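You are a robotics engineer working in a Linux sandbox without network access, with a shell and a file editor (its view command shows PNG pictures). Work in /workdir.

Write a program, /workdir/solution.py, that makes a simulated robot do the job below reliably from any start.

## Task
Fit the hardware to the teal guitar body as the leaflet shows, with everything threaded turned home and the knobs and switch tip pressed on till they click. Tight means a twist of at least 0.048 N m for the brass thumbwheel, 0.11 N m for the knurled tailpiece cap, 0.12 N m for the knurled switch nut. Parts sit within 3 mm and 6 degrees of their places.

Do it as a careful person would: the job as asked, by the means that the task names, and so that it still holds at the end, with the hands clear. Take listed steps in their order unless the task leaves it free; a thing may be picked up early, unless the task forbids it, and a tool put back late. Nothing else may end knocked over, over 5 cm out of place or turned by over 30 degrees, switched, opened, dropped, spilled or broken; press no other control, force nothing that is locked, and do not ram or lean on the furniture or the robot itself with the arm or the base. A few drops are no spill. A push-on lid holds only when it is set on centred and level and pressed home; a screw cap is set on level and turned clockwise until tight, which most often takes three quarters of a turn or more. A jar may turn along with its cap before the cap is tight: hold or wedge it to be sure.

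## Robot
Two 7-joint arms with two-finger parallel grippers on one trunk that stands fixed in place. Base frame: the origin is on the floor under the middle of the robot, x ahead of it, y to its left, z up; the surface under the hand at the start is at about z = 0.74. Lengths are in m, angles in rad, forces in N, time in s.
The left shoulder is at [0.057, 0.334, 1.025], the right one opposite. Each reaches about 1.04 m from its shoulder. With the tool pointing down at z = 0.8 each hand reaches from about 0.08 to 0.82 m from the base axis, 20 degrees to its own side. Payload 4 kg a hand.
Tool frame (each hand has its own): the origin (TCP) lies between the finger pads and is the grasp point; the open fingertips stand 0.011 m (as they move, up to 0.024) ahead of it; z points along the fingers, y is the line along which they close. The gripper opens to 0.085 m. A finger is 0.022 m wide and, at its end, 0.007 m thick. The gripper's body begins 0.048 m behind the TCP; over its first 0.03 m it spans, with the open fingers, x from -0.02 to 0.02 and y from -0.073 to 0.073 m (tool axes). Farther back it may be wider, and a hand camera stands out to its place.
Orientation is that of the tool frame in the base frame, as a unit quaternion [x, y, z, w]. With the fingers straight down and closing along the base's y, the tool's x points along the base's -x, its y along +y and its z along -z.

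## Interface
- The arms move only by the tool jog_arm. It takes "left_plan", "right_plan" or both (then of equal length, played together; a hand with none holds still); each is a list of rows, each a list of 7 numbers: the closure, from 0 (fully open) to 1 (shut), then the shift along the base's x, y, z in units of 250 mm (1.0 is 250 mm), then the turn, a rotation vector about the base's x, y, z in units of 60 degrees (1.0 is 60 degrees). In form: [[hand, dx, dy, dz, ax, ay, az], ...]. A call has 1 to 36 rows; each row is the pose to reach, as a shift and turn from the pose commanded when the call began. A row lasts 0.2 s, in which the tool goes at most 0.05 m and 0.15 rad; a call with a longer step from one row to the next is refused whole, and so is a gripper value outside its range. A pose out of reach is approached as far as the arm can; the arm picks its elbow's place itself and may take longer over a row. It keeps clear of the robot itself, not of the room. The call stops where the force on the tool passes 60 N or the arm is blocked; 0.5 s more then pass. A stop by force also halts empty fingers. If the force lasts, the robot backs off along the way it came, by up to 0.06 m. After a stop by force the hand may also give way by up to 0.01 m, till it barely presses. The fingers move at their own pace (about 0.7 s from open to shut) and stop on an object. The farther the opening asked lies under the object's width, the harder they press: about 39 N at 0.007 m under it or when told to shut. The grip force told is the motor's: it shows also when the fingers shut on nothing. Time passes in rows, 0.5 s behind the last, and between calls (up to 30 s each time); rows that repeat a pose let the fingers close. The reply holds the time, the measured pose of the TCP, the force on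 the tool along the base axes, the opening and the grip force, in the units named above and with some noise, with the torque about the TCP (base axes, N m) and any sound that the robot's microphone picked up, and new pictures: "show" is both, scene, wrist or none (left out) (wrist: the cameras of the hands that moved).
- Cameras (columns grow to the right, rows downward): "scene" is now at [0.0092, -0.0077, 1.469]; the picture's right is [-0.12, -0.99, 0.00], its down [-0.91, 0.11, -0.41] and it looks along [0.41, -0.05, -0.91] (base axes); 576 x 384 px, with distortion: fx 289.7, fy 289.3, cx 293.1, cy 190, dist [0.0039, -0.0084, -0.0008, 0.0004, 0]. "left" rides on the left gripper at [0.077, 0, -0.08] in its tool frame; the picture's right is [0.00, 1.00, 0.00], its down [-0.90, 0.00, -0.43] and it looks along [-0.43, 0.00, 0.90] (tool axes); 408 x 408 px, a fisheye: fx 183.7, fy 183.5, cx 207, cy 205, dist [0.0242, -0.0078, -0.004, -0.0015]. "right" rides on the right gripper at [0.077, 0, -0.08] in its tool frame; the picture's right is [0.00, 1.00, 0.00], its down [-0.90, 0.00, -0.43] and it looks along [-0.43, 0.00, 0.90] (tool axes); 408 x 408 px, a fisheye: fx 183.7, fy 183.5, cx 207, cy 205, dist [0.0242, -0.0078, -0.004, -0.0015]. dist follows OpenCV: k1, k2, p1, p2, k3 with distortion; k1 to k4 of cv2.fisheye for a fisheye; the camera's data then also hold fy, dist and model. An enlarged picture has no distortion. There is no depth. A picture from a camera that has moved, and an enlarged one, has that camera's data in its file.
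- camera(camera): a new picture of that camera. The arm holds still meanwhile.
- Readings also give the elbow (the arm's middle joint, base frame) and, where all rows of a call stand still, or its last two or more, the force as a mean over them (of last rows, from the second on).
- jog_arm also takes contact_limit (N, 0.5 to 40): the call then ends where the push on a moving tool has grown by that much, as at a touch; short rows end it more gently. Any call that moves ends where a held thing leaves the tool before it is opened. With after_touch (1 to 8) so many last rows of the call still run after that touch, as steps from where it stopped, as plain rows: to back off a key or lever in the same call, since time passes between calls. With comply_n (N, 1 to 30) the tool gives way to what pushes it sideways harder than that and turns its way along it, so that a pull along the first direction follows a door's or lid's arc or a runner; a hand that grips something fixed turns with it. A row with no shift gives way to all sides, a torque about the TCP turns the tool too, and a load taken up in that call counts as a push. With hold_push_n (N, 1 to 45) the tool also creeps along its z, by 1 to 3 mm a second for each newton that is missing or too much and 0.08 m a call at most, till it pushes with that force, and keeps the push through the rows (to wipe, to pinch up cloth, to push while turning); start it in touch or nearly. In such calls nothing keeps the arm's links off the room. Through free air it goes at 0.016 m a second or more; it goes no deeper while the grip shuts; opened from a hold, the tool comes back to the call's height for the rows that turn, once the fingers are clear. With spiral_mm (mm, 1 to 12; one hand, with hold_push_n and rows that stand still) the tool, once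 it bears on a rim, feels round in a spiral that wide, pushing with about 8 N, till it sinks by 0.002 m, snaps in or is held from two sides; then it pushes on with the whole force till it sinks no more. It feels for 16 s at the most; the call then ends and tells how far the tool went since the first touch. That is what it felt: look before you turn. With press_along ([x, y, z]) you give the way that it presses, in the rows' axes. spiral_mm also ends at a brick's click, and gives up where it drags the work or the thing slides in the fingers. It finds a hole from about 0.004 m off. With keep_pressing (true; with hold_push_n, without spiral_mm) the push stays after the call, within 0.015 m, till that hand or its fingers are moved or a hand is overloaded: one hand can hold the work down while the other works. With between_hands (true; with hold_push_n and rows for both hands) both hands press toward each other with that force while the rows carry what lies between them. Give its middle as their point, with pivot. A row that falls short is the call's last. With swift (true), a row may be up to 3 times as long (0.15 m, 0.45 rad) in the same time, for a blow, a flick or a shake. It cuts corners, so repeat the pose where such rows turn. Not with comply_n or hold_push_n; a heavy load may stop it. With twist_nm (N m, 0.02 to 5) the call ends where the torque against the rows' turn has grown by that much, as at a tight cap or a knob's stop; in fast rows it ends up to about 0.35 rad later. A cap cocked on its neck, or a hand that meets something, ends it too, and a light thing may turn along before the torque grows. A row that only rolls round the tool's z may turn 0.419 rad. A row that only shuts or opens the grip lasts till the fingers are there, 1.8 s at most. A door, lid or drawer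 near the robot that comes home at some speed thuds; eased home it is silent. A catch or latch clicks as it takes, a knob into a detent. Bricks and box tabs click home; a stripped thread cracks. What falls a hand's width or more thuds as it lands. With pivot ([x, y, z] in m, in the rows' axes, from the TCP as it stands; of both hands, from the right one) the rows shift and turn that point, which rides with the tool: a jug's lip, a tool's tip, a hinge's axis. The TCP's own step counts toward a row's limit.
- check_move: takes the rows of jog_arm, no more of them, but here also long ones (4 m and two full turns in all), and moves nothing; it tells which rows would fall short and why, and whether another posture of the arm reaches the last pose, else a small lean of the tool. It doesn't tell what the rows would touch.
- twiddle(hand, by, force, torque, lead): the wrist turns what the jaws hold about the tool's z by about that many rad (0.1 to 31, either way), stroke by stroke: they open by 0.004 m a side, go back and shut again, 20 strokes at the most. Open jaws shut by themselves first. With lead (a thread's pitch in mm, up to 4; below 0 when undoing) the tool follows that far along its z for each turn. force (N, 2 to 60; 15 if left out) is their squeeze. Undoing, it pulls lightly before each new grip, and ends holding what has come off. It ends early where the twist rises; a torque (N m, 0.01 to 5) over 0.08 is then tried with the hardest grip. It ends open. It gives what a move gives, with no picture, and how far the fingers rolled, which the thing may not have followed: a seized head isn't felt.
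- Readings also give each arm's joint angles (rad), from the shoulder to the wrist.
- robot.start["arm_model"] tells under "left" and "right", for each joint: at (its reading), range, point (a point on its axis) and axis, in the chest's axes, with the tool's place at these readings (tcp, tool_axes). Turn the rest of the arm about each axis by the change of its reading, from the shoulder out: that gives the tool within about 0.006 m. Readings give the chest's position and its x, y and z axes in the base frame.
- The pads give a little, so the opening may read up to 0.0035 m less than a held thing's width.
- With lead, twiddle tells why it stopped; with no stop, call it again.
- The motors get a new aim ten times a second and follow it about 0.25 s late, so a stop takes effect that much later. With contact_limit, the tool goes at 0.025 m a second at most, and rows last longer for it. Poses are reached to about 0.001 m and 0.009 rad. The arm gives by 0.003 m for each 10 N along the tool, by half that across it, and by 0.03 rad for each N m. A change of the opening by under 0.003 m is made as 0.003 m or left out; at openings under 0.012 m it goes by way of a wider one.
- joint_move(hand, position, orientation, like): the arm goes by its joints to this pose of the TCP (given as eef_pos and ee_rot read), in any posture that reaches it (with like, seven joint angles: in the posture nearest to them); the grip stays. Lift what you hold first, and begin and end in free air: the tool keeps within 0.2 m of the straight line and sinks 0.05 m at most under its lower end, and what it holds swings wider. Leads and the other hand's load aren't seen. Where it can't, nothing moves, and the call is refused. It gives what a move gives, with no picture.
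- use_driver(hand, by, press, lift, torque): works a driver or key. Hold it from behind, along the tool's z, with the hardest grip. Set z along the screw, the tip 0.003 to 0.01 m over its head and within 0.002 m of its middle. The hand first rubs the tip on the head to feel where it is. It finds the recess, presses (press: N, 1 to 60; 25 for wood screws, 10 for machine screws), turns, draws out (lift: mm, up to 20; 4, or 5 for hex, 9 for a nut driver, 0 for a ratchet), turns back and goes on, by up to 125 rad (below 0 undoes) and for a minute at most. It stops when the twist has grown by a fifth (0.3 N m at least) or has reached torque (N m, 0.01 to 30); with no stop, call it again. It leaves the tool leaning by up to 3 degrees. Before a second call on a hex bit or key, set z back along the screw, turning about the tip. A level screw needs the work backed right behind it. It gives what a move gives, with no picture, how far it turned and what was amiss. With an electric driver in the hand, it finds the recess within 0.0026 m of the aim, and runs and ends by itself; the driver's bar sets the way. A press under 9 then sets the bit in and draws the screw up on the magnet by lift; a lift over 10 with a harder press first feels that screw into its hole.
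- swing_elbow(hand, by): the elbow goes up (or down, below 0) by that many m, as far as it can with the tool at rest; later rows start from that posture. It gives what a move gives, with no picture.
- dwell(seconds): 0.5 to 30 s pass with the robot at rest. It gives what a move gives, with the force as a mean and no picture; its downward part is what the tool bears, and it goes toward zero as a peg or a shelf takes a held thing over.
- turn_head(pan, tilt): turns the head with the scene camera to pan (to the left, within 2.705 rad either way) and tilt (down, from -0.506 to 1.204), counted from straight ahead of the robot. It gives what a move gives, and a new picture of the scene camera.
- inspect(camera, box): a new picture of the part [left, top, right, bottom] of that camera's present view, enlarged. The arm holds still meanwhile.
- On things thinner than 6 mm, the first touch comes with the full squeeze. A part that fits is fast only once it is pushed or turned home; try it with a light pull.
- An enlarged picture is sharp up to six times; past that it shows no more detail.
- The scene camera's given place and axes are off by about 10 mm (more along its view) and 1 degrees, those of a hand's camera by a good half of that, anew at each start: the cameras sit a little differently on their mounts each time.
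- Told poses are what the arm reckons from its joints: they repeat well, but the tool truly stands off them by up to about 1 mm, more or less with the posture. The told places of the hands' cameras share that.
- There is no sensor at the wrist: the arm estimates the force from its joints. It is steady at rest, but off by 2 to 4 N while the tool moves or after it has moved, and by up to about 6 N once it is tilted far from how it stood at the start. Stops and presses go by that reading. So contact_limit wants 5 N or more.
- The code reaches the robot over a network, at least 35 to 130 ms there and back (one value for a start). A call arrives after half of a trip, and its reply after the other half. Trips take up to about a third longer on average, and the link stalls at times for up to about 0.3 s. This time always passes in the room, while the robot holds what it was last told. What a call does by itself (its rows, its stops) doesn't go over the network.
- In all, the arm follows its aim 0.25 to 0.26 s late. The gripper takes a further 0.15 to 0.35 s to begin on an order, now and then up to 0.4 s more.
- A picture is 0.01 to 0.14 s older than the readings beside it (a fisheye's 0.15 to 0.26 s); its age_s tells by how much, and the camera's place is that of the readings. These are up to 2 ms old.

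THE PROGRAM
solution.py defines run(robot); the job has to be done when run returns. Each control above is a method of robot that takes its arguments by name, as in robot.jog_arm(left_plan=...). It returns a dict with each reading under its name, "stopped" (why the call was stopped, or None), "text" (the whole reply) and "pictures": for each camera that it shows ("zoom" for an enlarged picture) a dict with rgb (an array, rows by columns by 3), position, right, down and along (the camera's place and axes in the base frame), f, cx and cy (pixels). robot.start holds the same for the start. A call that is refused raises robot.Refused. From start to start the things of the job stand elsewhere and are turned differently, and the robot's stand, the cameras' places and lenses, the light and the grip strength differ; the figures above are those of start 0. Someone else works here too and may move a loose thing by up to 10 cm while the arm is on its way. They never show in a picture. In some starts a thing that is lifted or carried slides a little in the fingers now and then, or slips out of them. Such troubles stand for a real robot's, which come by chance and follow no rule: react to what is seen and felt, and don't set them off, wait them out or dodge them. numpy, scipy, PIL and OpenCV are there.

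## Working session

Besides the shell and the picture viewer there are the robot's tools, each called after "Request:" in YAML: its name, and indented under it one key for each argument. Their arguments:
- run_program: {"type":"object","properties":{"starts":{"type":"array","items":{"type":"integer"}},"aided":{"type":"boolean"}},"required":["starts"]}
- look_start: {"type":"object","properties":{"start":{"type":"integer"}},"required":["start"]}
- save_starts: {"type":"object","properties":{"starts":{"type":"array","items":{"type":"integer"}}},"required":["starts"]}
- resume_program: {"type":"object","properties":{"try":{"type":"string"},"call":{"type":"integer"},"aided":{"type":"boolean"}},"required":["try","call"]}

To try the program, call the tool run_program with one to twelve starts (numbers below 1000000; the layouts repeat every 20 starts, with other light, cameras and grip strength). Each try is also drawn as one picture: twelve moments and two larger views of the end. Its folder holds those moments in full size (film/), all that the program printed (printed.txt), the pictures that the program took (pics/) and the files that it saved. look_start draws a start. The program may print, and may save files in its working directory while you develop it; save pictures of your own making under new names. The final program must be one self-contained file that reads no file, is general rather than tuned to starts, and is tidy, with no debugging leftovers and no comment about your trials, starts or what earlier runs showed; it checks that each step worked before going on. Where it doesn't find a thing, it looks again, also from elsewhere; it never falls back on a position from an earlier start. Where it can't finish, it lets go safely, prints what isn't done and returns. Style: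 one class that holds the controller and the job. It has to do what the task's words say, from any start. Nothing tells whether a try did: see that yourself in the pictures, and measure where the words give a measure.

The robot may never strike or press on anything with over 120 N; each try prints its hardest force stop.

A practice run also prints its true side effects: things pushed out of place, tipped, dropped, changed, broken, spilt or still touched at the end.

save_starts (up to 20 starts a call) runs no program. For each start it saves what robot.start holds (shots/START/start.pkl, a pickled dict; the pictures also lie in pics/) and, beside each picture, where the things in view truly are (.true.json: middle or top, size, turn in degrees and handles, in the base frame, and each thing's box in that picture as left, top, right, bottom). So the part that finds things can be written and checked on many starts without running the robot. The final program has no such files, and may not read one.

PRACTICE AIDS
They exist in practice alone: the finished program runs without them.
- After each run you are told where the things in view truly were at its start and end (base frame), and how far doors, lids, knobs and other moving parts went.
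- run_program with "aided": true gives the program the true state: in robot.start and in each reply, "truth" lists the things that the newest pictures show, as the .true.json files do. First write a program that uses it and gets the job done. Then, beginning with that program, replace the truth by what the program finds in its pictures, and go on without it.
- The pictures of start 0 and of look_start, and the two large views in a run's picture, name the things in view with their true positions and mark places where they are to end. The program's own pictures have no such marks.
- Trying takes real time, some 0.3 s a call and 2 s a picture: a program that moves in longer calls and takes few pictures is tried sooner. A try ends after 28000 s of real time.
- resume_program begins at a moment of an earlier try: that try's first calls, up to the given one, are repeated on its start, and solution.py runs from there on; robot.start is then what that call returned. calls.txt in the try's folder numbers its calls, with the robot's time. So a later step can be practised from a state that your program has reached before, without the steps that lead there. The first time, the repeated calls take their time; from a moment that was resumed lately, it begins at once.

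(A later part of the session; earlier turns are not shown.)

Request:
run_program:
  starts: [47,56,57,58,59,60,61,62,63,64,65,66]

```text
start 47: the program ran to its end; ended at 1569 s after 818 calls; force stops 0; side effects: none; picture: runs/032_start47/film.png
truly, at the start (base frame, m): teal guitar body middle [0.565, -0.015, 0.774], turned -90.0 degrees; grey foam pad middle [0.505, -0.308, 0.754], turned 0.0 degrees; silver neck pickup middle [0.59, -0.308, 0.762], turned 0.0 degrees; cream pickup ring middle [0.721, -0.29, 0.752], turned -55.0 degrees; grey foam pad middle [0.505, -0.462, 0.754], turned -159.0 degrees; black bridge pickup middle [0.602, -0.51, 0.754], turned -17.0 degrees; cream pickup ring middle [0.678, -0.415, 0.752], turned 0.0 degrees; saddle bridge middle [0.63, 0.426, 0.754], turned 11.0 degrees; tailpiece bar middle [0.753, 0.361, 0.749], turned 156.0 degrees; round jack plate middle [0.75, 0.237, 0.752], turned 144.0 degrees; cream switch washer middle [0.435, -0.29, 0.756], turned 180.0 degrees; brass thumbwheel middle [0.53, 0.405, 0.757], turned 180.0 degrees; knurled tailpiece cap middle [0.487, 0.289, 0.755], turned -126.0 degrees; brass thumbwheel middle [0.53, 0.355, 0.757], turned 180.0 degrees; knurled tailpiece cap middle [0.602, 0.213, 0.748], turned -175.0 degrees; black volume knob middle [0.439, 0.357, 0.756], turned -25.0 degrees
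truly, at the end (base frame, m): teal guitar body middle [0.563, -0.028, 0.774], turned -91.0 degrees; silver neck pickup middle [0.563, -0.084, 0.784], turned -91.0 degrees; cream pickup ring middle [0.564, -0.083, 0.788], turned -91.0 degrees; black bridge pickup middle [0.564, 0.002, 0.784], turned -91.0 degrees; cream pickup ring middle [0.565, 0.003, 0.788], turned -91.0 degrees; saddle bridge middle [0.565, 0.054, 0.798], turned 89.0 degrees; tailpiece bar middle [0.566, 0.103, 0.794], turned 89.0 degrees; round jack plate middle [0.495, 0.147, 0.777], turned 65.0 degrees; cream switch washer middle [0.47, -0.086, 0.785], turned -168.0 degrees; brass thumbwheel middle [0.602, 0.054, 0.79], turned 149.0 degrees; knurled tailpiece cap middle [0.607, 0.102, 0.808], turned -156.0 degrees; brass thumbwheel middle [0.528, 0.055, 0.79], turned 151.0 degrees; knurled tailpiece cap middle [0.525, 0.103, 0.808], turned 83.0 degrees; black volume knob middle [0.473, -0.034, 0.795], turned -70.0 degrees; black volume knob middle [0.46, 0.013, 0.795], turned 149.0 degrees; orange tone knob middle [0.447, 0.061, 0.795], turned -92.0 degrees
Setback: there was no room for the fingers at the tailpiece cap.
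All parts are fitted.

start 56: the program ran to its end; ended at 1484 s after 792 calls; force stops 0; side effects: none; picture: runs/032_start56/film.png
truly, at the start (base frame, m): teal guitar body middle [0.565, 0.135, 0.774], turned -90.0 degrees; grey foam pad middle [0.519, -0.147, 0.754], turned 47.0 degrees; silver neck pickup middle [0.59, -0.158, 0.762], turned 0.0 degrees; cream pickup ring middle [0.678, -0.155, 0.752], turned 0.0 degrees; grey foam pad middle [0.426, -0.276, 0.754], turned -85.0 degrees; black bridge pickup middle [0.58, -0.297, 0.762], turned -2.0 degrees; cream pickup ring middle [0.712, -0.275, 0.752], turned -91.0 degrees; saddle bridge middle [0.628, 0.491, 0.754], turned 175.0 degrees; tailpiece bar middle [0.714, 0.529, 0.755], turned 88.0 degrees; round jack plate middle [0.64, 0.415, 0.761], turned 180.0 degrees; cream switch washer middle [0.435, -0.14, 0.756], turned 180.0 degrees; brass thumbwheel middle [0.53, 0.555, 0.757], turned 180.0 degrees; knurled tailpiece cap middle [0.552, 0.372, 0.748], turned -4.0 degrees; brass thumbwheel middle [0.53, 0.505, 0.757], turned 180.0 degrees; knurled tailpiece cap middle [0.497, 0.439, 0.755], turned -58.0 degrees; black volume knob middle [0.47, 0.575, 0.756], turned 100.0 degrees
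truly, at the end (base frame, m): teal guitar body middle [0.566, 0.123, 0.774], turned -90.0 degrees; silver neck pickup middle [0.567, 0.068, 0.784], turned -90.0 degrees; cream pickup ring middle [0.568, 0.069, 0.788], turned -90.0 degrees; black bridge pickup middle [0.566, 0.153, 0.784], turned 91.0 degrees; cream pickup ring middle [0.566, 0.153, 0.788], turned -90.0 degrees; saddle bridge middle [0.567, 0.205, 0.798], turned 90.0 degrees; tailpiece bar middle [0.566, 0.253, 0.794], turned 90.0 degrees; round jack plate middle [0.493, 0.297, 0.777], turned 166.0 degrees; cream switch washer middle [0.475, 0.062, 0.785], turned -54.0 degrees; knurled tailpiece cap middle [0.525, 0.253, 0.808], turned -102.0 degrees; brass thumbwheel middle [0.529, 0.205, 0.79], turned 151.0 degrees; knurled tailpiece cap middle [0.607, 0.253, 0.808], turned -104.0 degrees; black volume knob middle [0.462, 0.162, 0.795], turned 40.0 degrees; black volume knob middle [0.477, 0.115, 0.795], turned 106.0 degrees; orange tone knob middle [0.448, 0.209, 0.795], turned -30.0 degrees; orange tone knob middle [0.452, 0.257, 0.795], turned 151.0 degrees
Setback: there was no room for the fingers at the tailpiece cap.
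All parts are fitted.

start 57: the program ran to its end; ended at 4519 s after 2956 calls; force stops 0; side effects: none; picture: runs/032_start57/film.png
truly, at the start (base frame, m): teal guitar body middle [0.515, 0.035, 0.774], turned -90.0 degrees; grey foam pad middle [0.455, -0.258, 0.754], turned 0.0 degrees; silver neck pickup middle [0.54, -0.258, 0.762], turned 0.0 degrees; cream pickup ring middle [0.628, -0.255, 0.752], turned 0.0 degrees; grey foam pad middle [0.402, -0.391, 0.754], turned -20.0 degrees; black bridge pickup middle [0.49, -0.459, 0.754], turned -92.0 degrees; cream pickup ring middle [0.654, -0.411, 0.751], turned 61.0 degrees; saddle bridge middle [0.536, 0.399, 0.754], turned 24.0 degrees; tailpiece bar middle [0.662, 0.408, 0.755], turned -87.0 degrees; round jack plate middle [0.598, 0.291, 0.761], turned 129.0 degrees; cream switch washer middle [0.385, -0.24, 0.756], turned 180.0 degrees; brass thumbwheel middle [0.48, 0.455, 0.757], turned 180.0 degrees; knurled tailpiece cap middle [0.476, 0.308, 0.755], turned 44.0 degrees; brass thumbwheel middle [0.48, 0.405, 0.757], turned 180.0 degrees; knurled tailpiece cap middle [0.551, 0.321, 0.755], turned -95.0 degrees; black volume knob middle [0.534, 0.468, 0.756], turned -7.0 degrees
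truly, at the end (base frame, m): teal guitar body middle [0.517, 0.043, 0.774], turned -90.0 degrees; grey foam pad middle [0.518, 0.072, 0.764], turned -89.0 degrees; silver neck pickup middle [0.54, -0.258, 0.762], turned 0.0 degrees; cream pickup ring middle [0.628, -0.255, 0.752], turned 0.0 degrees; grey foam pad middle [0.517, -0.013, 0.764], turned -91.0 degrees; black bridge pickup middle [0.465, -0.362, 0.783], turned -150.0 degrees; cream pickup ring middle [0.654, -0.411, 0.751], turned 61.0 degrees; saddle bridge middle [0.536, 0.399, 0.754], turned 24.0 degrees; tailpiece bar middle [0.662, 0.408, 0.755], turned -87.0 degrees; round jack plate middle [0.598, 0.291, 0.761], turned 129.0 degrees; cream switch washer middle [0.385, -0.24, 0.756], turned 180.0 degrees; brass thumbwheel middle [0.48, 0.455, 0.757], turned 180.0 degrees; knurled tailpiece cap middle [0.476, 0.308, 0.755], turned 44.0 degrees; brass thumbwheel middle [0.48, 0.405, 0.757], turned 180.0 degrees; knurled tailpiece cap middle [0.551, 0.321, 0.755], turned -95.0 degrees; black volume knob middle [0.534, 0.468, 0.756], turned -7.0 degrees
Setback: the black pickup slipped out of the fingers.
Setback: the black pickup isn't in its place.
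Setback: the black pickup wasn't found.
Setback: the black pickup isn't in its place.
Setback: the black pickup wasn't found.
Setback: the black pickup isn't in its place.
Setback: the black pickup wasn't found.
Setback: the black pickup isn't in its place.
Setback: the black pickup wasn't found.
Setback: the black pickup isn't in its place.
Setback: the black pickup has moved.
Setback: the black pickup isn't where it was expected.
Setback: the black pickup isn't where it was expected.
Setback: the black pickup isn't where it was expected.
Setback: the black pickup isn't where it was expected.
Setback: the black pickup wasn't found.
Setback: the black pickup isn't where it was expected.
Setback: the black pickup wasn't found.
Setback: the black pickup wasn't found.
Setback: the black pickup wasn't found.
Setback: the black pickup isn't where it was expected.
Setback: the black pickup wasn't found.
Setback: the black pickup wasn't found.
Setback: the black pickup wasn't found.
Setback: the black pickup wasn't found.
Setback: the black pickup isn't where it was expected.
Setback: the black pickup wasn't found.
Setback: the black pickup wasn't found.
Setback: the black pickup wasn't found.
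Setback: the black pickup wasn't found.
Setback: the black pickup wasn't found.
Setback: the black pickup wasn't found.
Setback: the black pickup wasn't found.
Setback: the black pickup wasn't found.
Setback: the black pickup wasn't found.
Setback: the black pickup wasn't found.
Setback: the black pickup wasn't found.
Setback: the black pickup wasn't found.
Setback: the black pickup wasn't found.
Not done: black pickup, silver pickup, pickup ring, pickup ring, thumbwheel, thumbwheel, tailpiece, saddle bridge, tailpiece cap, tailpiece cap, jack plate, switch washer, switch nut, amber knob, amber knob, black knob, black knob, switch tip.

start 58: the program ran to its end; ended at 1674 s after 868 calls; force stops 0; side effects: none; picture: runs/032_start58/film.png
truly, at the start (base frame, m): teal guitar body middle [0.441, -0.014, 0.774], turned -88.0 degrees; grey foam pad middle [0.413, -0.324, 0.754], turned 122.0 degrees; silver neck pickup middle [0.49, -0.308, 0.762], turned 0.0 degrees; cream pickup ring middle [0.578, -0.305, 0.752], turned 0.0 degrees; grey foam pad middle [0.392, -0.443, 0.754], turned -64.0 degrees; black bridge pickup middle [0.502, -0.43, 0.762], turned 8.0 degrees; cream pickup ring middle [0.605, -0.468, 0.75], turned 149.0 degrees; saddle bridge middle [0.505, 0.36, 0.754], turned 0.0 degrees; tailpiece bar middle [0.643, 0.402, 0.75], turned -2.0 degrees; round jack plate middle [0.713, 0.26, 0.753], turned 54.0 degrees; cream switch washer middle [0.335, -0.29, 0.756], turned 180.0 degrees; brass thumbwheel middle [0.43, 0.405, 0.757], turned 180.0 degrees; knurled tailpiece cap middle [0.464, 0.311, 0.755], turned -151.0 degrees; brass thumbwheel middle [0.43, 0.355, 0.757], turned 180.0 degrees; knurled tailpiece cap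 middle [0.383, 0.274, 0.755], turned 80.0 degrees; black volume knob middle [0.367, 0.364, 0.756], turned -85.0 degrees
truly, at the end (base frame, m): teal guitar body middle [0.44, -0.013, 0.774], turned -88.0 degrees; grey foam pad middle [0.443, -0.068, 0.764], turned 92.0 degrees; silver neck pickup middle [0.444, -0.069, 0.784], turned -87.0 degrees; cream pickup ring middle [0.44, 0.017, 0.788], turned -88.0 degrees; grey foam pad middle [0.44, 0.017, 0.764], turned -89.0 degrees; black bridge pickup middle [0.44, 0.018, 0.784], turned 93.0 degrees; cream pickup ring middle [0.444, -0.068, 0.788], turned 93.0 degrees; saddle bridge middle [0.437, 0.069, 0.798], turned 93.0 degrees; tailpiece bar middle [0.435, 0.117, 0.794], turned -88.0 degrees; round jack plate middle [0.362, 0.158, 0.777], turned 13.0 degrees; cream switch washer middle [0.35, -0.077, 0.785], turned 136.0 degrees; brass thumbwheel middle [0.4, 0.068, 0.79], turned 123.0 degrees; knurled tailpiece cap middle [0.476, 0.119, 0.808], turned 163.0 degrees; brass thumbwheel middle [0.474, 0.071, 0.79], turned 155.0 degrees; knurled tailpiece cap middle [0.394, 0.116, 0.808], turned 25.0 degrees; black volume knob middle [0.351, -0.024, 0.795], turned -128.0 degrees
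Setback: the pickup ring slipped out of the fingers.
Setback: the pickup ring isn't in its place.
Setback: the tailpiece isn't where it was expected.
Setback: the switch tip slipped out of the fingers.
All parts are fitted.

start 59: the program ran to its end; ended at 1480 s after 806 calls; force stops 0; side effects: none; picture: runs/032_start59/film.png
truly, at the start (base frame, m): teal guitar body middle [0.452, 0.035, 0.774], turned -91.0 degrees; grey foam pad middle [0.438, -0.273, 0.754], turned -174.0 degrees; silver neck pickup middle [0.49, -0.258, 0.762], turned 0.0 degrees; cream pickup ring middle [0.604, -0.269, 0.752], turned 75.0 degrees; grey foam pad middle [0.382, -0.344, 0.754], turned 177.0 degrees; black bridge pickup middle [0.496, -0.394, 0.762], turned -147.0 degrees; cream pickup ring middle [0.597, -0.395, 0.752], turned 29.0 degrees; saddle bridge middle [0.515, 0.419, 0.754], turned 128.0 degrees; tailpiece bar middle [0.575, 0.41, 0.755], turned 0.0 degrees; round jack plate middle [0.674, 0.318, 0.753], turned 72.0 degrees; cream switch washer middle [0.335, -0.24, 0.756], turned 180.0 degrees; brass thumbwheel middle [0.43, 0.455, 0.757], turned 180.0 degrees; knurled tailpiece cap middle [0.51, 0.293, 0.755], turned 42.0 degrees; brass thumbwheel middle [0.43, 0.405, 0.757], turned 180.0 degrees; knurled tailpiece cap middle [0.396, 0.371, 0.755], turned 87.0 degrees; black volume knob middle [0.322, 0.433, 0.756], turned 164.0 degrees
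truly, at the end (base frame, m): teal guitar body middle [0.451, 0.038, 0.774], turned -91.0 degrees; grey foam pad middle [0.451, 0.068, 0.764], turned -92.0 degrees; silver neck pickup middle [0.451, -0.018, 0.784], turned -92.0 degrees; cream pickup ring middle [0.451, -0.018, 0.788], turned 89.0 degrees; grey foam pad middle [0.451, -0.018, 0.764], turned 89.0 degrees; black bridge pickup middle [0.452, 0.068, 0.784], turned -91.0 degrees; cream pickup ring middle [0.452, 0.068, 0.788], turned 89.0 degrees; saddle bridge middle [0.453, 0.119, 0.798], turned 89.0 degrees; tailpiece bar middle [0.454, 0.169, 0.794], turned 89.0 degrees; round jack plate middle [0.384, 0.213, 0.777], turned 54.0 degrees; cream switch washer middle [0.358, -0.02, 0.785], turned 119.0 degrees; brass thumbwheel middle [0.49, 0.119, 0.79], turned 134.0 degrees; knurled tailpiece cap middle [0.413, 0.169, 0.808], turned 11.0 degrees; brass thumbwheel middle [0.416, 0.121, 0.79], turned 134.0 degrees; knurled tailpiece cap middle [0.495, 0.167, 0.808], turned 59.0 degrees; black volume knob middle [0.361, 0.032, 0.795], turned 118.0 degrees
Setback: the foam pad has moved.
Setback: the foam pad isn't where it was expected.
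All parts are fitted.

start 60: the program ran to its end; ended at 1523 s after 788 calls; force stops 0; side effects: none; picture: runs/032_start60/film.png
truly, at the start (base frame, m): teal guitar body middle [0.465, -0.015, 0.774], turned -90.0 degrees; grey foam pad middle [0.405, -0.308, 0.754], turned 0.0 degrees; silver neck pickup middle [0.486, -0.323, 0.762], turned 0.0 degrees; cream pickup ring middle [0.61, -0.304, 0.752], turned 163.0 degrees; grey foam pad middle [0.386, -0.475, 0.751], turned 126.0 degrees; black bridge pickup middle [0.483, -0.492, 0.754], turned 99.0 degrees; cream pickup ring middle [0.589, -0.452, 0.752], turned -140.0 degrees; saddle bridge middle [0.505, 0.36, 0.754], turned 0.0 degrees; tailpiece bar middle [0.607, 0.379, 0.755], turned 92.0 degrees; round jack plate middle [0.599, 0.271, 0.761], turned 66.0 degrees; cream switch washer middle [0.335, -0.29, 0.756], turned 180.0 degrees; brass thumbwheel middle [0.43, 0.405, 0.757], turned 180.0 degrees; knurled tailpiece cap middle [0.488, 0.234, 0.755], turned -131.0 degrees; brass thumbwheel middle [0.43, 0.355, 0.757], turned 180.0 degrees; knurled tailpiece cap middle [0.474, 0.301, 0.755], turned -26.0 degrees; black volume knob middle [0.556, 0.439, 0.753], turned -9.0 degrees
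truly, at the end (base frame, m): teal guitar body middle [0.464, -0.013, 0.774], turned -90.0 degrees; grey foam pad middle [0.464, 0.017, 0.764], turned -91.0 degrees; silver neck pickup middle [0.464, -0.069, 0.784], turned -90.0 degrees; cream pickup ring middle [0.464, -0.069, 0.788], turned 90.0 degrees; grey foam pad middle [0.464, -0.068, 0.764], turned 90.0 degrees; black bridge pickup middle [0.464, 0.018, 0.784], turned 90.0 degrees; cream pickup ring middle [0.465, 0.018, 0.788], turned -90.0 degrees; saddle bridge middle [0.463, 0.07, 0.798], turned 90.0 degrees; tailpiece bar middle [0.464, 0.118, 0.794], turned 90.0 degrees; round jack plate middle [0.392, 0.161, 0.777], turned 51.0 degrees; cream switch washer middle [0.371, -0.072, 0.785], turned 36.0 degrees; brass thumbwheel middle [0.501, 0.069, 0.79], turned 135.0 degrees; knurled tailpiece cap middle [0.423, 0.118, 0.808], turned -115.0 degrees; brass thumbwheel middle [0.427, 0.07, 0.79], turned 158.0 degrees; knurled tailpiece cap middle [0.505, 0.117, 0.808], turned -72.0 degrees; black volume knob middle [0.374, -0.02, 0.795], turned 21.0 degrees
Setback: the thumbwheel slipped out of the fingers.
All parts are fitted.

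start 61: the program ran to its end; ended at 1462 s after 810 calls; force stops 0; side effects: none; picture: runs/032_start61/film.png
truly, at the start (base frame, m): teal guitar body middle [0.465, 0.142, 0.774], turned -89.0 degrees; grey foam pad middle [0.405, -0.158, 0.754], turned 0.0 degrees; silver neck pickup middle [0.49, -0.158, 0.762], turned 0.0 degrees; cream pickup ring middle [0.578, -0.155, 0.752], turned 0.0 degrees; grey foam pad middle [0.343, -0.309, 0.754], turned 110.0 degrees; black bridge pickup middle [0.49, -0.262, 0.762], turned 0.0 degrees; cream pickup ring middle [0.577, -0.279, 0.752], turned 35.0 degrees; saddle bridge middle [0.505, 0.51, 0.754], turned 0.0 degrees; tailpiece bar middle [0.607, 0.487, 0.755], turned 177.0 degrees; round jack plate middle [0.683, 0.432, 0.753], turned 134.0 degrees; cream switch washer middle [0.335, -0.14, 0.756], turned 180.0 degrees; brass thumbwheel middle [0.43, 0.555, 0.757], turned 180.0 degrees; knurled tailpiece cap middle [0.405, 0.447, 0.755], turned -144.0 degrees; brass thumbwheel middle [0.43, 0.505, 0.757], turned 180.0 degrees; knurled tailpiece cap middle [0.48, 0.438, 0.755], turned 177.0 degrees; black volume knob middle [0.396, 0.577, 0.756], turned -2.0 degrees
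truly, at the end (base frame, m): teal guitar body middle [0.466, 0.147, 0.774], turned -89.0 degrees; grey foam pad middle [0.467, 0.091, 0.764], turned -91.0 degrees; silver neck pickup middle [0.467, 0.091, 0.784], turned -89.0 degrees; cream pickup ring middle [0.465, 0.177, 0.788], turned -89.0 degrees; grey foam pad middle [0.463, 0.177, 0.764], turned -86.0 degrees; black bridge pickup middle [0.465, 0.177, 0.784], turned -89.0 degrees; cream pickup ring middle [0.467, 0.09, 0.788], turned 91.0 degrees; saddle bridge middle [0.465, 0.228, 0.798], turned -89.0 degrees; tailpiece bar middle [0.463, 0.277, 0.794], turned 91.0 degrees; round jack plate middle [0.391, 0.319, 0.777], turned 134.0 degrees; cream switch washer middle [0.374, 0.085, 0.785], turned -148.0 degrees; brass thumbwheel middle [0.501, 0.229, 0.79], turned 138.0 degrees; knurled tailpiece cap middle [0.504, 0.277, 0.808], turned 173.0 degrees; brass thumbwheel middle [0.427, 0.228, 0.79], turned 152.0 degrees; knurled tailpiece cap middle [0.422, 0.276, 0.808], turned -172.0 degrees; black volume knob middle [0.376, 0.137, 0.795], turned -61.0 degrees
Setback: the tailpiece cap has moved.
Setback: the tailpiece cap isn't where it was expected.
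All parts are fitted.

start 62: the program ran to its end; ended at 1612 s after 835 calls; force stops 0; side effects: none; picture: runs/032_start62/film.png
truly, at the start (base frame, m): teal guitar body middle [0.515, -0.015, 0.774], turned -90.0 degrees; grey foam pad middle [0.456, -0.309, 0.754], turned 2.0 degrees; silver neck pickup middle [0.541, -0.271, 0.762], turned 87.0 degrees; cream pickup ring middle [0.659, -0.312, 0.752], turned 170.0 degrees; grey foam pad middle [0.427, -0.407, 0.754], turned 166.0 degrees; black bridge pickup middle [0.58, -0.502, 0.754], turned 13.0 degrees; cream pickup ring middle [0.682, -0.459, 0.75], turned -87.0 degrees; saddle bridge middle [0.551, 0.359, 0.754], turned -3.0 degrees; tailpiece bar middle [0.637, 0.409, 0.755], turned -30.0 degrees; round jack plate middle [0.617, 0.254, 0.761], turned 65.0 degrees; cream switch washer middle [0.386, -0.294, 0.756], turned -178.0 degrees; brass thumbwheel middle [0.479, 0.408, 0.757], turned 177.0 degrees; knurled tailpiece cap middle [0.499, 0.306, 0.755], turned 132.0 degrees; brass thumbwheel middle [0.476, 0.358, 0.757], turned 177.0 degrees; black volume knob middle [0.428, 0.428, 0.756], turned -43.0 degrees; black volume knob middle [0.386, 0.355, 0.756], turned -157.0 degrees
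truly, at the end (base frame, m): teal guitar body middle [0.517, -0.027, 0.774], turned -91.0 degrees; silver neck pickup middle [0.517, -0.082, 0.784], turned 89.0 degrees; cream pickup ring middle [0.517, 0.003, 0.788], turned 89.0 degrees; black bridge pickup middle [0.518, 0.004, 0.784], turned 89.0 degrees; cream pickup ring middle [0.517, -0.082, 0.788], turned -90.0 degrees; saddle bridge middle [0.519, 0.055, 0.798], turned 89.0 degrees; tailpiece bar middle [0.519, 0.104, 0.794], turned -91.0 degrees; round jack plate middle [0.449, 0.148, 0.777], turned 51.0 degrees; cream switch washer middle [0.424, -0.085, 0.785], turned -39.0 degrees; brass thumbwheel middle [0.556, 0.055, 0.79], turned 133.0 degrees; knurled tailpiece cap middle [0.56, 0.103, 0.808], turned 86.0 degrees; brass thumbwheel middle [0.482, 0.056, 0.79], turned 145.0 degrees; knurled tailpiece cap middle [0.478, 0.104, 0.808], turned -167.0 degrees; black volume knob middle [0.414, 0.014, 0.795], turned -102.0 degrees; black volume knob middle [0.427, -0.033, 0.795], turned 142.0 degrees; orange tone knob middle [0.405, 0.109, 0.795], turned 148.0 degrees
Setback: there was no room for the fingers at the tailpiece cap.
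All parts are fitted.

start 63: the program ran to its end; ended at 1467 s after 758 calls; force stops 0; side effects: none; picture: runs/032_start63/film.png
truly, at the start (base frame, m): teal guitar body middle [0.504, 0.088, 0.774], turned -90.0 degrees; grey foam pad middle [0.455, -0.208, 0.754], turned 0.0 degrees; silver neck pickup middle [0.515, -0.191, 0.762], turned 166.0 degrees; cream pickup ring middle [0.608, -0.227, 0.752], turned -5.0 degrees; grey foam pad middle [0.422, -0.352, 0.754], turned -70.0 degrees; black bridge pickup middle [0.54, -0.411, 0.754], turned 178.0 degrees; cream pickup ring middle [0.649, -0.367, 0.749], turned 104.0 degrees; saddle bridge middle [0.564, 0.487, 0.754], turned -170.0 degrees; tailpiece bar middle [0.653, 0.422, 0.755], turned 154.0 degrees; round jack plate middle [0.59, 0.365, 0.761], turned 180.0 degrees; cream switch washer middle [0.385, -0.19, 0.756], turned 180.0 degrees; brass thumbwheel middle [0.48, 0.505, 0.757], turned 180.0 degrees; knurled tailpiece cap middle [0.455, 0.392, 0.755], turned -14.0 degrees; brass thumbwheel middle [0.48, 0.455, 0.757], turned 180.0 degrees; knurled tailpiece cap middle [0.54, 0.375, 0.755], turned 166.0 degrees; black volume knob middle [0.409, 0.538, 0.753], turned 38.0 degrees
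truly, at the end (base frame, m): teal guitar body middle [0.504, 0.092, 0.774], turned -90.0 degrees; grey foam pad middle [0.504, 0.122, 0.764], turned 90.0 degrees; silver neck pickup middle [0.504, 0.037, 0.784], turned 90.0 degrees; cream pickup ring middle [0.504, 0.122, 0.788], turned -90.0 degrees; grey foam pad middle [0.504, 0.036, 0.764], turned -90.0 degrees; black bridge pickup middle [0.504, 0.122, 0.784], turned 90.0 degrees; cream pickup ring middle [0.505, 0.036, 0.788], turned 90.0 degrees; saddle bridge middle [0.504, 0.173, 0.798], turned -90.0 degrees; tailpiece bar middle [0.504, 0.222, 0.794], turned 90.0 degrees; round jack plate middle [0.432, 0.266, 0.777], turned 164.0 degrees; cream switch washer middle [0.411, 0.032, 0.785], turned -59.0 degrees; brass thumbwheel middle [0.54, 0.174, 0.79], turned 150.0 degrees; knurled tailpiece cap middle [0.462, 0.222, 0.808], turned -38.0 degrees; brass thumbwheel middle [0.466, 0.174, 0.79], turned 135.0 degrees; knurled tailpiece cap middle [0.544, 0.222, 0.808], turned 142.0 degrees; black volume knob middle [0.414, 0.084, 0.795], turned -97.0 degrees
All parts are fitted.

start 64: the program ran to its end; ended at 1442 s after 776 calls; force stops 0; side effects: none; picture: runs/032_start64/film.png
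truly, at the start (base frame, m): teal guitar body middle [0.455, 0.076, 0.774], turned -89.0 degrees; grey foam pad middle [0.405, -0.208, 0.754], turned 0.0 degrees; silver neck pickup middle [0.49, -0.208, 0.762], turned 0.0 degrees; cream pickup ring middle [0.578, -0.205, 0.752], turned 0.0 degrees; grey foam pad middle [0.322, -0.373, 0.752], turned -22.0 degrees; black bridge pickup middle [0.498, -0.347, 0.762], turned -111.0 degrees; cream pickup ring middle [0.624, -0.316, 0.752], turned 17.0 degrees; saddle bridge middle [0.494, 0.475, 0.754], turned -30.0 degrees; tailpiece bar middle [0.597, 0.487, 0.755], turned -166.0 degrees; round jack plate middle [0.634, 0.353, 0.753], turned 74.0 degrees; cream switch washer middle [0.335, -0.19, 0.756], turned 180.0 degrees; brass thumbwheel middle [0.43, 0.505, 0.757], turned 180.0 degrees; knurled tailpiece cap middle [0.503, 0.316, 0.748], turned 8.0 degrees; brass thumbwheel middle [0.43, 0.455, 0.757], turned 180.0 degrees; knurled tailpiece cap middle [0.39, 0.373, 0.755], turned -36.0 degrees; black volume knob middle [0.35, 0.508, 0.756], turned 180.0 degrees
truly, at the end (base frame, m): teal guitar body middle [0.454, 0.079, 0.774], turned -89.0 degrees; grey foam pad middle [0.455, 0.11, 0.764], turned -89.0 degrees; silver neck pickup middle [0.455, 0.024, 0.784], turned -89.0 degrees; cream pickup ring middle [0.455, 0.109, 0.788], turned -89.0 degrees; grey foam pad middle [0.456, 0.024, 0.764], turned -89.0 degrees; black bridge pickup middle [0.454, 0.109, 0.784], turned -89.0 degrees; cream pickup ring middle [0.455, 0.025, 0.788], turned -89.0 degrees; saddle bridge middle [0.454, 0.161, 0.798], turned -90.0 degrees; tailpiece bar middle [0.453, 0.209, 0.794], turned -89.0 degrees; round jack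 plate middle [0.382, 0.253, 0.777], turned 14.0 degrees; cream switch washer middle [0.362, 0.019, 0.785], turned -112.0 degrees; brass thumbwheel middle [0.49, 0.162, 0.79], turned 137.0 degrees; knurled tailpiece cap middle [0.412, 0.209, 0.808], turned -43.0 degrees; brass thumbwheel middle [0.417, 0.161, 0.79], turned 136.0 degrees; knurled tailpiece cap middle [0.494, 0.21, 0.808], turned -67.0 degrees; black volume knob middle [0.364, 0.07, 0.795], turned 106.0 degrees
All parts are fitted.

start 65: the program ran to its end; ended at 2379 s after 1212 calls; force stops 0; side effects: none; picture: runs/032_start65/film.png
truly, at the start (base frame, m): teal guitar body middle [0.569, -0.014, 0.774], turned -88.0 degrees; grey foam pad middle [0.503, -0.281, 0.754], turned -109.0 degrees; silver neck pickup middle [0.59, -0.308, 0.762], turned 0.0 degrees; cream pickup ring middle [0.678, -0.305, 0.752], turned 0.0 degrees; grey foam pad middle [0.448, -0.469, 0.752], turned 125.0 degrees; black bridge pickup middle [0.595, -0.493, 0.758], turned -167.0 degrees; cream pickup ring middle [0.678, -0.415, 0.752], turned 0.0 degrees; saddle bridge middle [0.617, 0.434, 0.754], turned -40.0 degrees; tailpiece bar middle [0.711, 0.341, 0.755], turned 5.0 degrees; round jack plate middle [0.712, 0.248, 0.761], turned -77.0 degrees; cream switch washer middle [0.435, -0.29, 0.756], turned -180.0 degrees; brass thumbwheel middle [0.53, 0.405, 0.757], turned 180.0 degrees; knurled tailpiece cap middle [0.577, 0.308, 0.755], turned -8.0 degrees; brass thumbwheel middle [0.53, 0.355, 0.757], turned -180.0 degrees; knurled tailpiece cap middle [0.568, 0.263, 0.755], turned -144.0 degrees; black volume knob middle [0.623, 0.362, 0.756], turned -2.0 degrees
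truly, at the end (base frame, m): teal guitar body middle [0.569, -0.013, 0.774], turned -88.0 degrees; grey foam pad middle [0.569, 0.017, 0.764], turned -85.0 degrees; silver neck pickup middle [0.571, -0.069, 0.784], turned -88.0 degrees; cream pickup ring middle [0.568, 0.017, 0.788], turned -88.0 degrees; grey foam pad middle [0.572, -0.069, 0.764], turned 93.0 degrees; black bridge pickup middle [0.568, 0.017, 0.784], turned 92.0 degrees; cream pickup ring middle [0.572, -0.07, 0.788], turned -88.0 degrees; saddle bridge middle [0.575, 0.134, 0.791], turned 90.0 degrees; tailpiece bar middle [0.565, 0.116, 0.794], turned 92.0 degrees; round jack plate middle [0.715, 0.248, 0.761], turned -77.0 degrees; cream switch washer middle [0.435, -0.29, 0.756], turned 180.0 degrees; brass thumbwheel middle [0.603, 0.07, 0.79], turned 151.0 degrees; knurled tailpiece cap middle [0.58, 0.308, 0.755], turned -8.0 degrees; brass thumbwheel middle [0.529, 0.067, 0.79], turned 151.0 degrees; knurled tailpiece cap middle [0.571, 0.263, 0.755], turned -144.0 degrees; black volume knob middle [0.626, 0.362, 0.756], turned -2.0 degrees
Setback: the saddle bridge slipped out of the fingers.
Setback: the saddle bridge can't be slid.
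Setback: the saddle bridge isn't where it was expected.
Setback: the saddle bridge isn't where it was expected.
Setback: the saddle bridge isn't where it was expected.
Setback: the saddle bridge isn't where it was expected.
Setback: the saddle bridge isn't where it was expected.
Setback: the saddle bridge isn't where it was expected.
Setback: the saddle bridge isn't where it was expected.
Setback: the saddle bridge isn't where it was expected.
Setback: the saddle bridge isn't where it was expected.
Setback: the saddle bridge wasn't found.
Setback: the saddle bridge can't be slid.
Setback: the saddle bridge can't be slid.
Setback: the saddle bridge can't be slid.
Setback: the saddle bridge isn't where it was expected.
Setback: the saddle bridge isn't where it was expected.
Setback: the saddle bridge isn't where it was expected.
Setback: the saddle bridge isn't where it was expected.
Setback: the saddle bridge isn't where it was expected.
Setback: there was no room for the fingers at the saddle bridge.
Setback: the saddle bridge isn't where it was expected.
Setback: the saddle bridge was missed.
Setback: there was no room for the fingers at the saddle bridge.
Setback: the saddle bridge isn't where it was expected.
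Setback: there was no room for the fingers at the saddle bridge.
Setback: there was no room for the fingers at the saddle bridge.
Setback: the saddle bridge isn't where it was expected.
Setback: there was no room for the fingers at the saddle bridge.
Setback: there was no room for the fingers at the saddle bridge.
Setback: the saddle bridge isn't where it was expected.
Setback: the saddle bridge isn't where it was expected.
Setback: there was no room for the fingers at the saddle bridge.
Setback: the saddle bridge isn't where it was expected.
Setback: the saddle bridge isn't where it was expected.
Setback: there was no room for the fingers at the saddle bridge.
Setback: the saddle bridge isn't where it was expected.
Setback: the saddle bridge isn't where it was expected.
Setback: the saddle bridge isn't where it was expected.
Setback: the saddle bridge isn't where it was expected.
Not done: saddle bridge, tailpiece cap, tailpiece cap, jack plate, switch washer, switch nut, amber knob, amber knob, black knob, black knob, switch tip.

start 66: the program ran to its end; ended at 1486 s after 802 calls; force stops 0; side effects: none; picture: runs/032_start66/film.png
truly, at the start (base frame, m): teal guitar body middle [0.428, 0.041, 0.774], turned -91.0 degrees; grey foam pad middle [0.416, -0.263, 0.754], turned -87.0 degrees; silver neck pickup middle [0.484, -0.259, 0.762], turned 2.0 degrees; cream pickup ring middle [0.626, -0.259, 0.751], turned 74.0 degrees; grey foam pad middle [0.379, -0.412, 0.754], turned 128.0 degrees; black bridge pickup middle [0.486, -0.351, 0.762], turned 120.0 degrees; cream pickup ring middle [0.597, -0.358, 0.752], turned -135.0 degrees; saddle bridge middle [0.505, 0.41, 0.754], turned 0.0 degrees; tailpiece bar middle [0.595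, 0.375, 0.755], turned 7.0 degrees; round jack plate middle [0.678, 0.332, 0.753], turned -38.0 degrees; cream switch washer middle [0.328, -0.247, 0.756], turned -178.0 degrees; brass thumbwheel middle [0.43, 0.455, 0.757], turned 180.0 degrees; knurled tailpiece cap middle [0.456, 0.358, 0.755], turned -23.0 degrees; brass thumbwheel middle [0.43, 0.405, 0.757], turned 180.0 degrees; knurled tailpiece cap middle [0.495, 0.305, 0.755], turned 76.0 degrees; black volume knob middle [0.554, 0.46, 0.756], turned 153.0 degrees
truly, at the end (base frame, m): teal guitar body middle [0.427, 0.044, 0.774], turned -91.0 degrees; grey foam pad middle [0.427, -0.012, 0.764], turned -94.0 degrees; silver neck pickup middle [0.427, -0.012, 0.784], turned -91.0 degrees; cream pickup ring middle [0.428, -0.012, 0.788], turned -91.0 degrees; grey foam pad middle [0.428, 0.074, 0.764], turned 88.0 degrees; black bridge pickup middle [0.428, 0.074, 0.784], turned 89.0 degrees; cream pickup ring middle [0.428, 0.074, 0.788], turned -90.0 degrees; saddle bridge middle [0.428, 0.126, 0.798], turned 89.0 degrees; tailpiece bar middle [0.428, 0.175, 0.794], turned 89.0 degrees; round jack plate middle [0.357, 0.218, 0.777], turned -53.0 degrees; cream switch washer middle [0.334, -0.014, 0.785], turned -7.0 degrees; brass thumbwheel middle [0.391, 0.127, 0.79], turned 134.0 degrees; knurled tailpiece cap middle [0.469, 0.174, 0.808], turned -69.0 degrees; brass thumbwheel middle [0.465, 0.126, 0.79], turned 135.0 degrees; knurled tailpiece cap middle [0.387, 0.175, 0.808], turned 27.0 degrees; black volume knob middle [0.337, 0.037, 0.795], turned 92.0 degrees
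Setback: the foam pad has moved.
Setback: the foam pad isn't where it was expected.
All parts are fitted.
```

```bash
cd /workdir && awk '/===== black pickup/{f=1} f' runs/032_start57/log.txt | cut -c1-210 | head -90
```

```text
[200s 418r #156] ===== black pickup 2
[207s 424r #162] target [ 0.08  0.04 -0.42] -0.05 fit 0.96
[207s 424r #162]   -> 014_target
[214s 455r #168] examined black pickup [ 489.43 -458.43  753.59] [-0.22 -0.04 -0.5 ] tilt 0.00 fit 0.82 colour 0.00
[214s 455r #168]   -> 015_examine
[222s 461r #171] hover [-0.02 -0.35 -0.01] fit 0.91 yaw, tip -0.03 [-0.  0. -0.] cost 0.01 (47.8, 37.8) True depth 9.80
[222s 461r #171]   -> 016_hover
[226s 463r #173] gripped 38.00 38.00 short 0.28 [-0.41 -0.6  -0.48  0.16  0.1   0.14]
[234s 477r #177] in hand [-0.52 -0.02  1.82] [ 0.06  0.39 -0.09] 0.81 | slid [-0.88 -0.    2.26] [ 0.03  0.12 -0.13] 0.82 w 38.00
[234s 477r #177]   -> 017_held
[234s 478r #177] target [ 0.06 -0.01  0.66] 0.05 fit 0.94
[234s 478r #177]   -> 018_target
[238s 480r #178] over entry [  0.24   0.05 -17.09  -0.05   0.29  -0.26] yaw -0.00
[240s 482r #179] SETBACK the black pickup slipped out of the fingers 
[247s 488r #185] checked [ 0.14 -1.14 -0.84] 0.48 fit 0.19 colour 0.00
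[247s 488r #185]   -> 019_check
[252s 502r #191] checked again [ 0.34 -1.33 -0.5  -0.   -0.   -0.16] 0.49 fit 0.21 0.22
[252s 502r #191]   -> 020_recheck
[252s 502r #191] SETBACK the black pickup isn't in its place 
[266s 696r #202]   -> 021_search
[305s 1019r #220]   -> 022_search
[346s 1066r #244]   -> 023_search
[372s 1129r #268]   -> 024_search
[401s 1175r #292]   -> 025_search
[401s 1175r #292] SETBACK the black pickup wasn't found 
[425s 1185r #297] checked [ 0.16 -1.25 -1.2 ] 0.58 fit 0.21 colour 0.00
[425s 1185r #297]   -> 026_check
[431s 1192r #303] checked again [ 0.55 -1.42 -0.47 -0.   -0.   -0.05] 0.53 fit 0.21 0.23
[431s 1192r #303]   -> 027_recheck
[431s 1192r #303] SETBACK the black pickup isn't in its place 
[444s 1312r #314]   -> 028_search
[483s 1596r #332]   -> 029_search
[524s 1646r #356]   -> 030_search
[545s 1690r #380]   -> 031_search
[576s 1735r #404]   -> 032_search
[576s 1735r #404] SETBACK the black pickup wasn't found 
[592s 1745r #409] checked [-0.14 -0.86 -0.9 ] 0.42 fit 0.13 colour 0.00
[592s 1745r #409]   -> 033_check
[598s 1756r #415] checked again [ 0.4  14.8  15.8  89.53 -0.03 -0.03] 15.00 fit 0.28 0.25
[598s 1756r #415]   -> 034_recheck
[598s 1756r #415] SETBACK the black pickup isn't in its place 
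[611s 1949r #426]   -> 035_search
[652s 2310r #444]   -> 036_search
[695s 2347r #468]   -> 037_search
[718s 2387r #492]   -> 038_search
[749s 2421r #516]   -> 039_search
[749s 2421r #516] SETBACK the black pickup wasn't found 
[769s 2429r #521] checked [ 0.32 -1.34 -0.83] 0.54 fit 0.22 colour 0.00
[769s 2429r #521]   -> 040_check
[775s 2436r #527] checked again [ 0.67 -1.37 -0.38 -0.   -0.   -0.09] 0.52 fit 0.20 0.23
[775s 2436r #527]   -> 041_recheck
[775s 2436r #527] SETBACK the black pickup isn't in its place 
[790s 2599r #538]   -> 042_search
[830s 3037r #556]   -> 043_search
[872s 3091r #580]   -> 044_search
[897s 3129r #604]   -> 045_search
[922s 3176r #628]   -> 046_search
[922s 3176r #628] SETBACK the black pickup wasn't found 
[947s 3190r #633] checked [ 0.64 -0.69 -0.66] 0.38 fit 0.13 colour 0.00
[947s 3190r #633]   -> 047_check
[952s 3200r #639] checked again [ 0.54 -1.35 -0.88 -0.   -0.   -0.28] 0.56 fit 0.19 0.25
[952s 3200r #639]   -> 048_recheck
[952s 3200r #639] SETBACK the black pickup isn't in its place 
[968s 3233r #650] found black pickup [515.79  72.6  796.95] tilt 180.00 fit 0.41 effort 1
[968s 3233r #650]   -> 049_search
[993s 3261r #656] examined black pickup [516.17  72.62 791.9 ] [ 0.38  0.02 -5.06] tilt 176.02 fit 0.55 colour 0.23
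[993s 3261r #656]   -> 050_examine
[1004s 3270r #659] hover [0.33 1.28 0.  ] fit 0.42 yaw, tip 0.00 [ 0.04  0.06 -0.  ] cost 28.91 (47.8, 37.8) False depth 8.00
[1004s 3270r #659]   -> 051_hover
[1004s 3270r #659] SETBACK the black pickup has moved 
[1019s 3294r #669] examined black pickup [515.38  74.87 786.46] [-0.79  2.25 -5.44] tilt 177.77 fit 0.62 colour 0.00
[1019s 3294r #669]   -> 052_examine
[1035s 3306r #673] hover [-0.62 -0.45 -0.07] fit 0.42 yaw, tip 0.00 [0.   0.04 0.  ] cost 28.89 (47.8, 37.8) False depth 8.00
[1035s 3306r #673]   -> 053_hover
[1038s 3310r #675] gripped 38.00 37.50 short -0.29 [-0.1   0.25  0.39  0.08  0.15  0.05]
[1039s 3313r #676] setting down black pickup lean 68.18 tilt 111.82 fall 0.00 yaw, tip -1.05 [-0.   -1.19 -0.  ] [ 455.68 -345.65  795.18] cost 8.70
[1051s 3325r #679] elbow lifted 202.03 [1.112, 1.11, 0.496, 2.173, 1.18, 0.745, -3.049] [ 0.18  0.22 -0.2 ]
[1053s 3327r #680] touched down 0.09 [1.237, 1.22, 0.661, 2.164, 1.04, 0.581, -2.944] 38.00 [0.1, -0.8, 1.8]
[1063s 3336r #684] unwound [1.319, 1.154, 0.744, 2.185, 0.908, 0.576, -2.77] [0.117, 0.246, -0.162, 1.602, 0.04, 1.297, 0.269]
[1071s 3353r #690] examined black pickup [ 470.12 -370.47  761.24] [ 0.64 -0.88 -4.57] tilt 180.00 fit 0.23 colour 0.00
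[1071s 3353r #690]   -> 054_examine
[1071s 3353r #690] SETBACK the black pickup isn't where it was expected 
[1088s 3377r #701] found black pickup [ 475.34 -379.05  760.66] tilt 180.00 fit 0.30 effort 1
[1088s 3377r #701]   -> 055_search
[1104s 3392r #707] examined black pickup [ 470.51 -379.32  761.06] [-4.83 -0.28  0.4 ] tilt 0.00 fit 0.12 colour 0.00
[1104s 3392r #707]   -> 056_examine
[1104s 3392r #707] SETBACK the black pickup isn't where it was expected 
[1119s 3415r #718] found black pickup [ 475.05 -377.46  760.52] tilt 180.00 fit 0.31 effort 1
[1119s 3415r #718]   -> 057_search
[1134s 3431r #724] examined black pickup [ 474.82 -377.98  760.58] [-0.23 -0.52  0.06] tilt 180.00 fit 0.25 colour 0.00
```

```bash
cd /workdir && awk '/===== saddle/{f=1} f' runs/032_start65/log.txt | cut -c1-210 | head -60
```

```text
[649s 907r #379] ===== saddle bridge 9
[655s 913r #385] target [ 0.15 -0.02  0.01] 0.04 fit 0.78
[655s 914r #385]   -> 057_target
[660s 918r #387] elbow lifted 52.36 [0.332, 0.634, 0.707, 1.777, -0.506, 0.923, -0.255] [-0.43 -0.14  0.18]
[663s 927r #392] examined saddle bridge [617.37 433.98 750.82] [ 0.13 -0.17  1.1 ] tilt 11.01 fit 0.78 colour 0.00
[663s 927r #392]   -> 058_examine
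[669s 932r #395] hover [-0.27 -0.28  0.17] fit 0.85 yaw, tip 0.86 [-0.13  0.14  0.  ] cost 1.41 (23.5, 13.5) True depth 8.50
[669s 932r #395]   -> 059_hover
[672s 934r #397] gripped 13.90 22.80 short 0.07 [-0.09 -0.17 -0.07 -0.09  0.19 -0.19]
[677s 939r #399]     jog_arm ['stopped in row 17 (left hand): the held thing left the tool; the commanded pose is now the measured one']
[677s 939r #399] SETBACK the saddle bridge slipped out of the fingers 
[690s 1144r #411]   -> 060_search
[729s 1201r #429] found saddle bridge [575.78 136.   790.13] tilt 90.00 fit 0.63 effort 1
[729s 1201r #429]   -> 061_search
[763s 1223r #435] examined saddle bridge [575.88 135.72 789.07] [ 0.11 -0.29 -1.06] tilt 95.25 fit 0.65 colour 0.00
[763s 1223r #435]   -> 062_examine
[763s 1226r #435] SETBACK the saddle bridge can't be slid 
[779s 1239r #443] examined saddle bridge [575.48 135.3  790.96] [-0.4  -0.42  1.89] tilt 90.00 fit 0.56 colour 0.00
[779s 1239r #443]   -> 063_examine
[779s 1239r #443] SETBACK the saddle bridge isn't where it was expected 
[794s 1261r #454] found saddle bridge [575.71 136.25 790.39] tilt 90.00 fit 0.67 effort 1
[794s 1261r #454]   -> 064_search
[810s 1277r #460] examined saddle bridge [575.78 136.02 789.45] [ 0.07 -0.23 -0.94] tilt 90.00 fit 0.59 colour 0.00
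[810s 1277r #460]   -> 065_examine
[810s 1277r #460] SETBACK the saddle bridge isn't where it was expected 
[824s 1308r #471] found saddle bridge [581.97 136.09 789.28] tilt 90.00 fit 0.63 effort 1
[824s 1308r #471]   -> 066_search
[844s 1328r #477] examined saddle bridge [575.58 135.71 789.76] [-6.38 -0.38  0.48] tilt 96.96 fit 0.61 colour 0.00
[844s 1328r #477]   -> 067_examine
[844s 1328r #477] SETBACK the saddle bridge isn't where it was expected 
[858s 1353r #488] found saddle bridge [568.92 136.56 789.42] tilt 90.00 fit 0.62 effort 1
[858s 1353r #488]   -> 068_search
[880s 1371r #494] examined saddle bridge [575.94 135.15 790.1 ] [ 7.02 -1.42  0.68] tilt 90.00 fit 0.60 colour 0.00
[880s 1371r #494]   -> 069_examine
[880s 1371r #494] SETBACK the saddle bridge isn't where it was expected 
[895s 1394r #505] found saddle bridge [568.89 136.39 789.55] tilt 90.00 fit 0.62 effort 1
[895s 1394r #505]   -> 070_search
[914s 1411r #511] examined saddle bridge [575.77 136.18 794.63] [ 6.88 -0.21  5.08] tilt 79.79 fit 0.57 colour 0.00
[914s 1411r #511]   -> 071_examine
[914s 1411r #511] SETBACK the saddle bridge isn't where it was expected 
[929s 1510r #522]   -> 072_search
[969s 1556r #540] found saddle bridge [582.11 136.   789.  ] tilt 90.00 fit 0.63 effort 1
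[969s 1556r #540]   -> 073_search
[994s 1576r #546] examined saddle bridge [575.71 135.33 789.93] [-6.39 -0.67  0.93] tilt 90.00 fit 0.59 colour 0.00
[994s 1576r #546]   -> 074_examine
[994s 1576r #546] SETBACK the saddle bridge isn't where it was expected 
[1008s 1686r #557] found saddle bridge [561.67 136.65 789.93] tilt 90.00 fit 0.56 effort 2
[1008s 1686r #557]   -> 075_search
[1044s 1715r #563] examined saddle bridge [566.77 135.87 789.04] [ 5.1  -0.78 -0.89] tilt 94.98 fit 0.51 colour 0.00
[1044s 1715r #563]   -> 076_examine
[1044s 1715r #563] SETBACK the saddle bridge isn't where it was expected 
[1059s 1880r #574]   -> 077_search
[1099s 1925r #592] found saddle bridge [590.89 134.64 789.55] tilt 90.00 fit 0.64 effort 1
[1099s 1925r #592]   -> 078_search
[1128s 1945r #598] examined saddle bridge [580.82 134.79 790.04] [-10.07   0.16   0.49] tilt 90.00 fit 0.53 colour 0.00
[1128s 1945r #598]   -> 079_examine
[1128s 1945r #598] SETBACK the saddle bridge isn't where it was expected 
[1145s 2080r #609] found saddle bridge [561.87 136.75 789.66] tilt 90.00 fit 0.58 effort 2
[1145s 2080r #609]   -> 080_search
[1181s 2100r #615] examined saddle bridge [561.75 136.59 794.1 ] [-0.12 -0.16  4.44] tilt 79.70 fit 0.51 colour 0.00
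```

```bash
cd /workdir && cat > /tmp/v.py <<'EOF'
import sys,cv2,glob,numpy as np
# v.py run names... -> /tmp/o.png: each jpg on a row
run=sys.argv[1]; ims=[cv2.imread(glob.glob(f'/workdir/runs/{run}/{n}_*.jpg')[0]) for n in sys.argv[2:]]
t=[im[:,i:i+408] for im in ims for i in range(0,min(im.shape[1],408*4),408)]
while len(t)%4: t.append(np.zeros_like(t[0]))
cv2.imwrite('/tmp/o.png',np.vstack([np.hstack(t[i:i+4]) for i in range(0,len(t),4)]))
EOF
cp /tmp/v.py v.py; python3 v.py 032_start57 017 020 050 054; cp /tmp/o.png /tmp/o1.png; python3 v.py 032_start65 062 063
```

```text
(no output)
```

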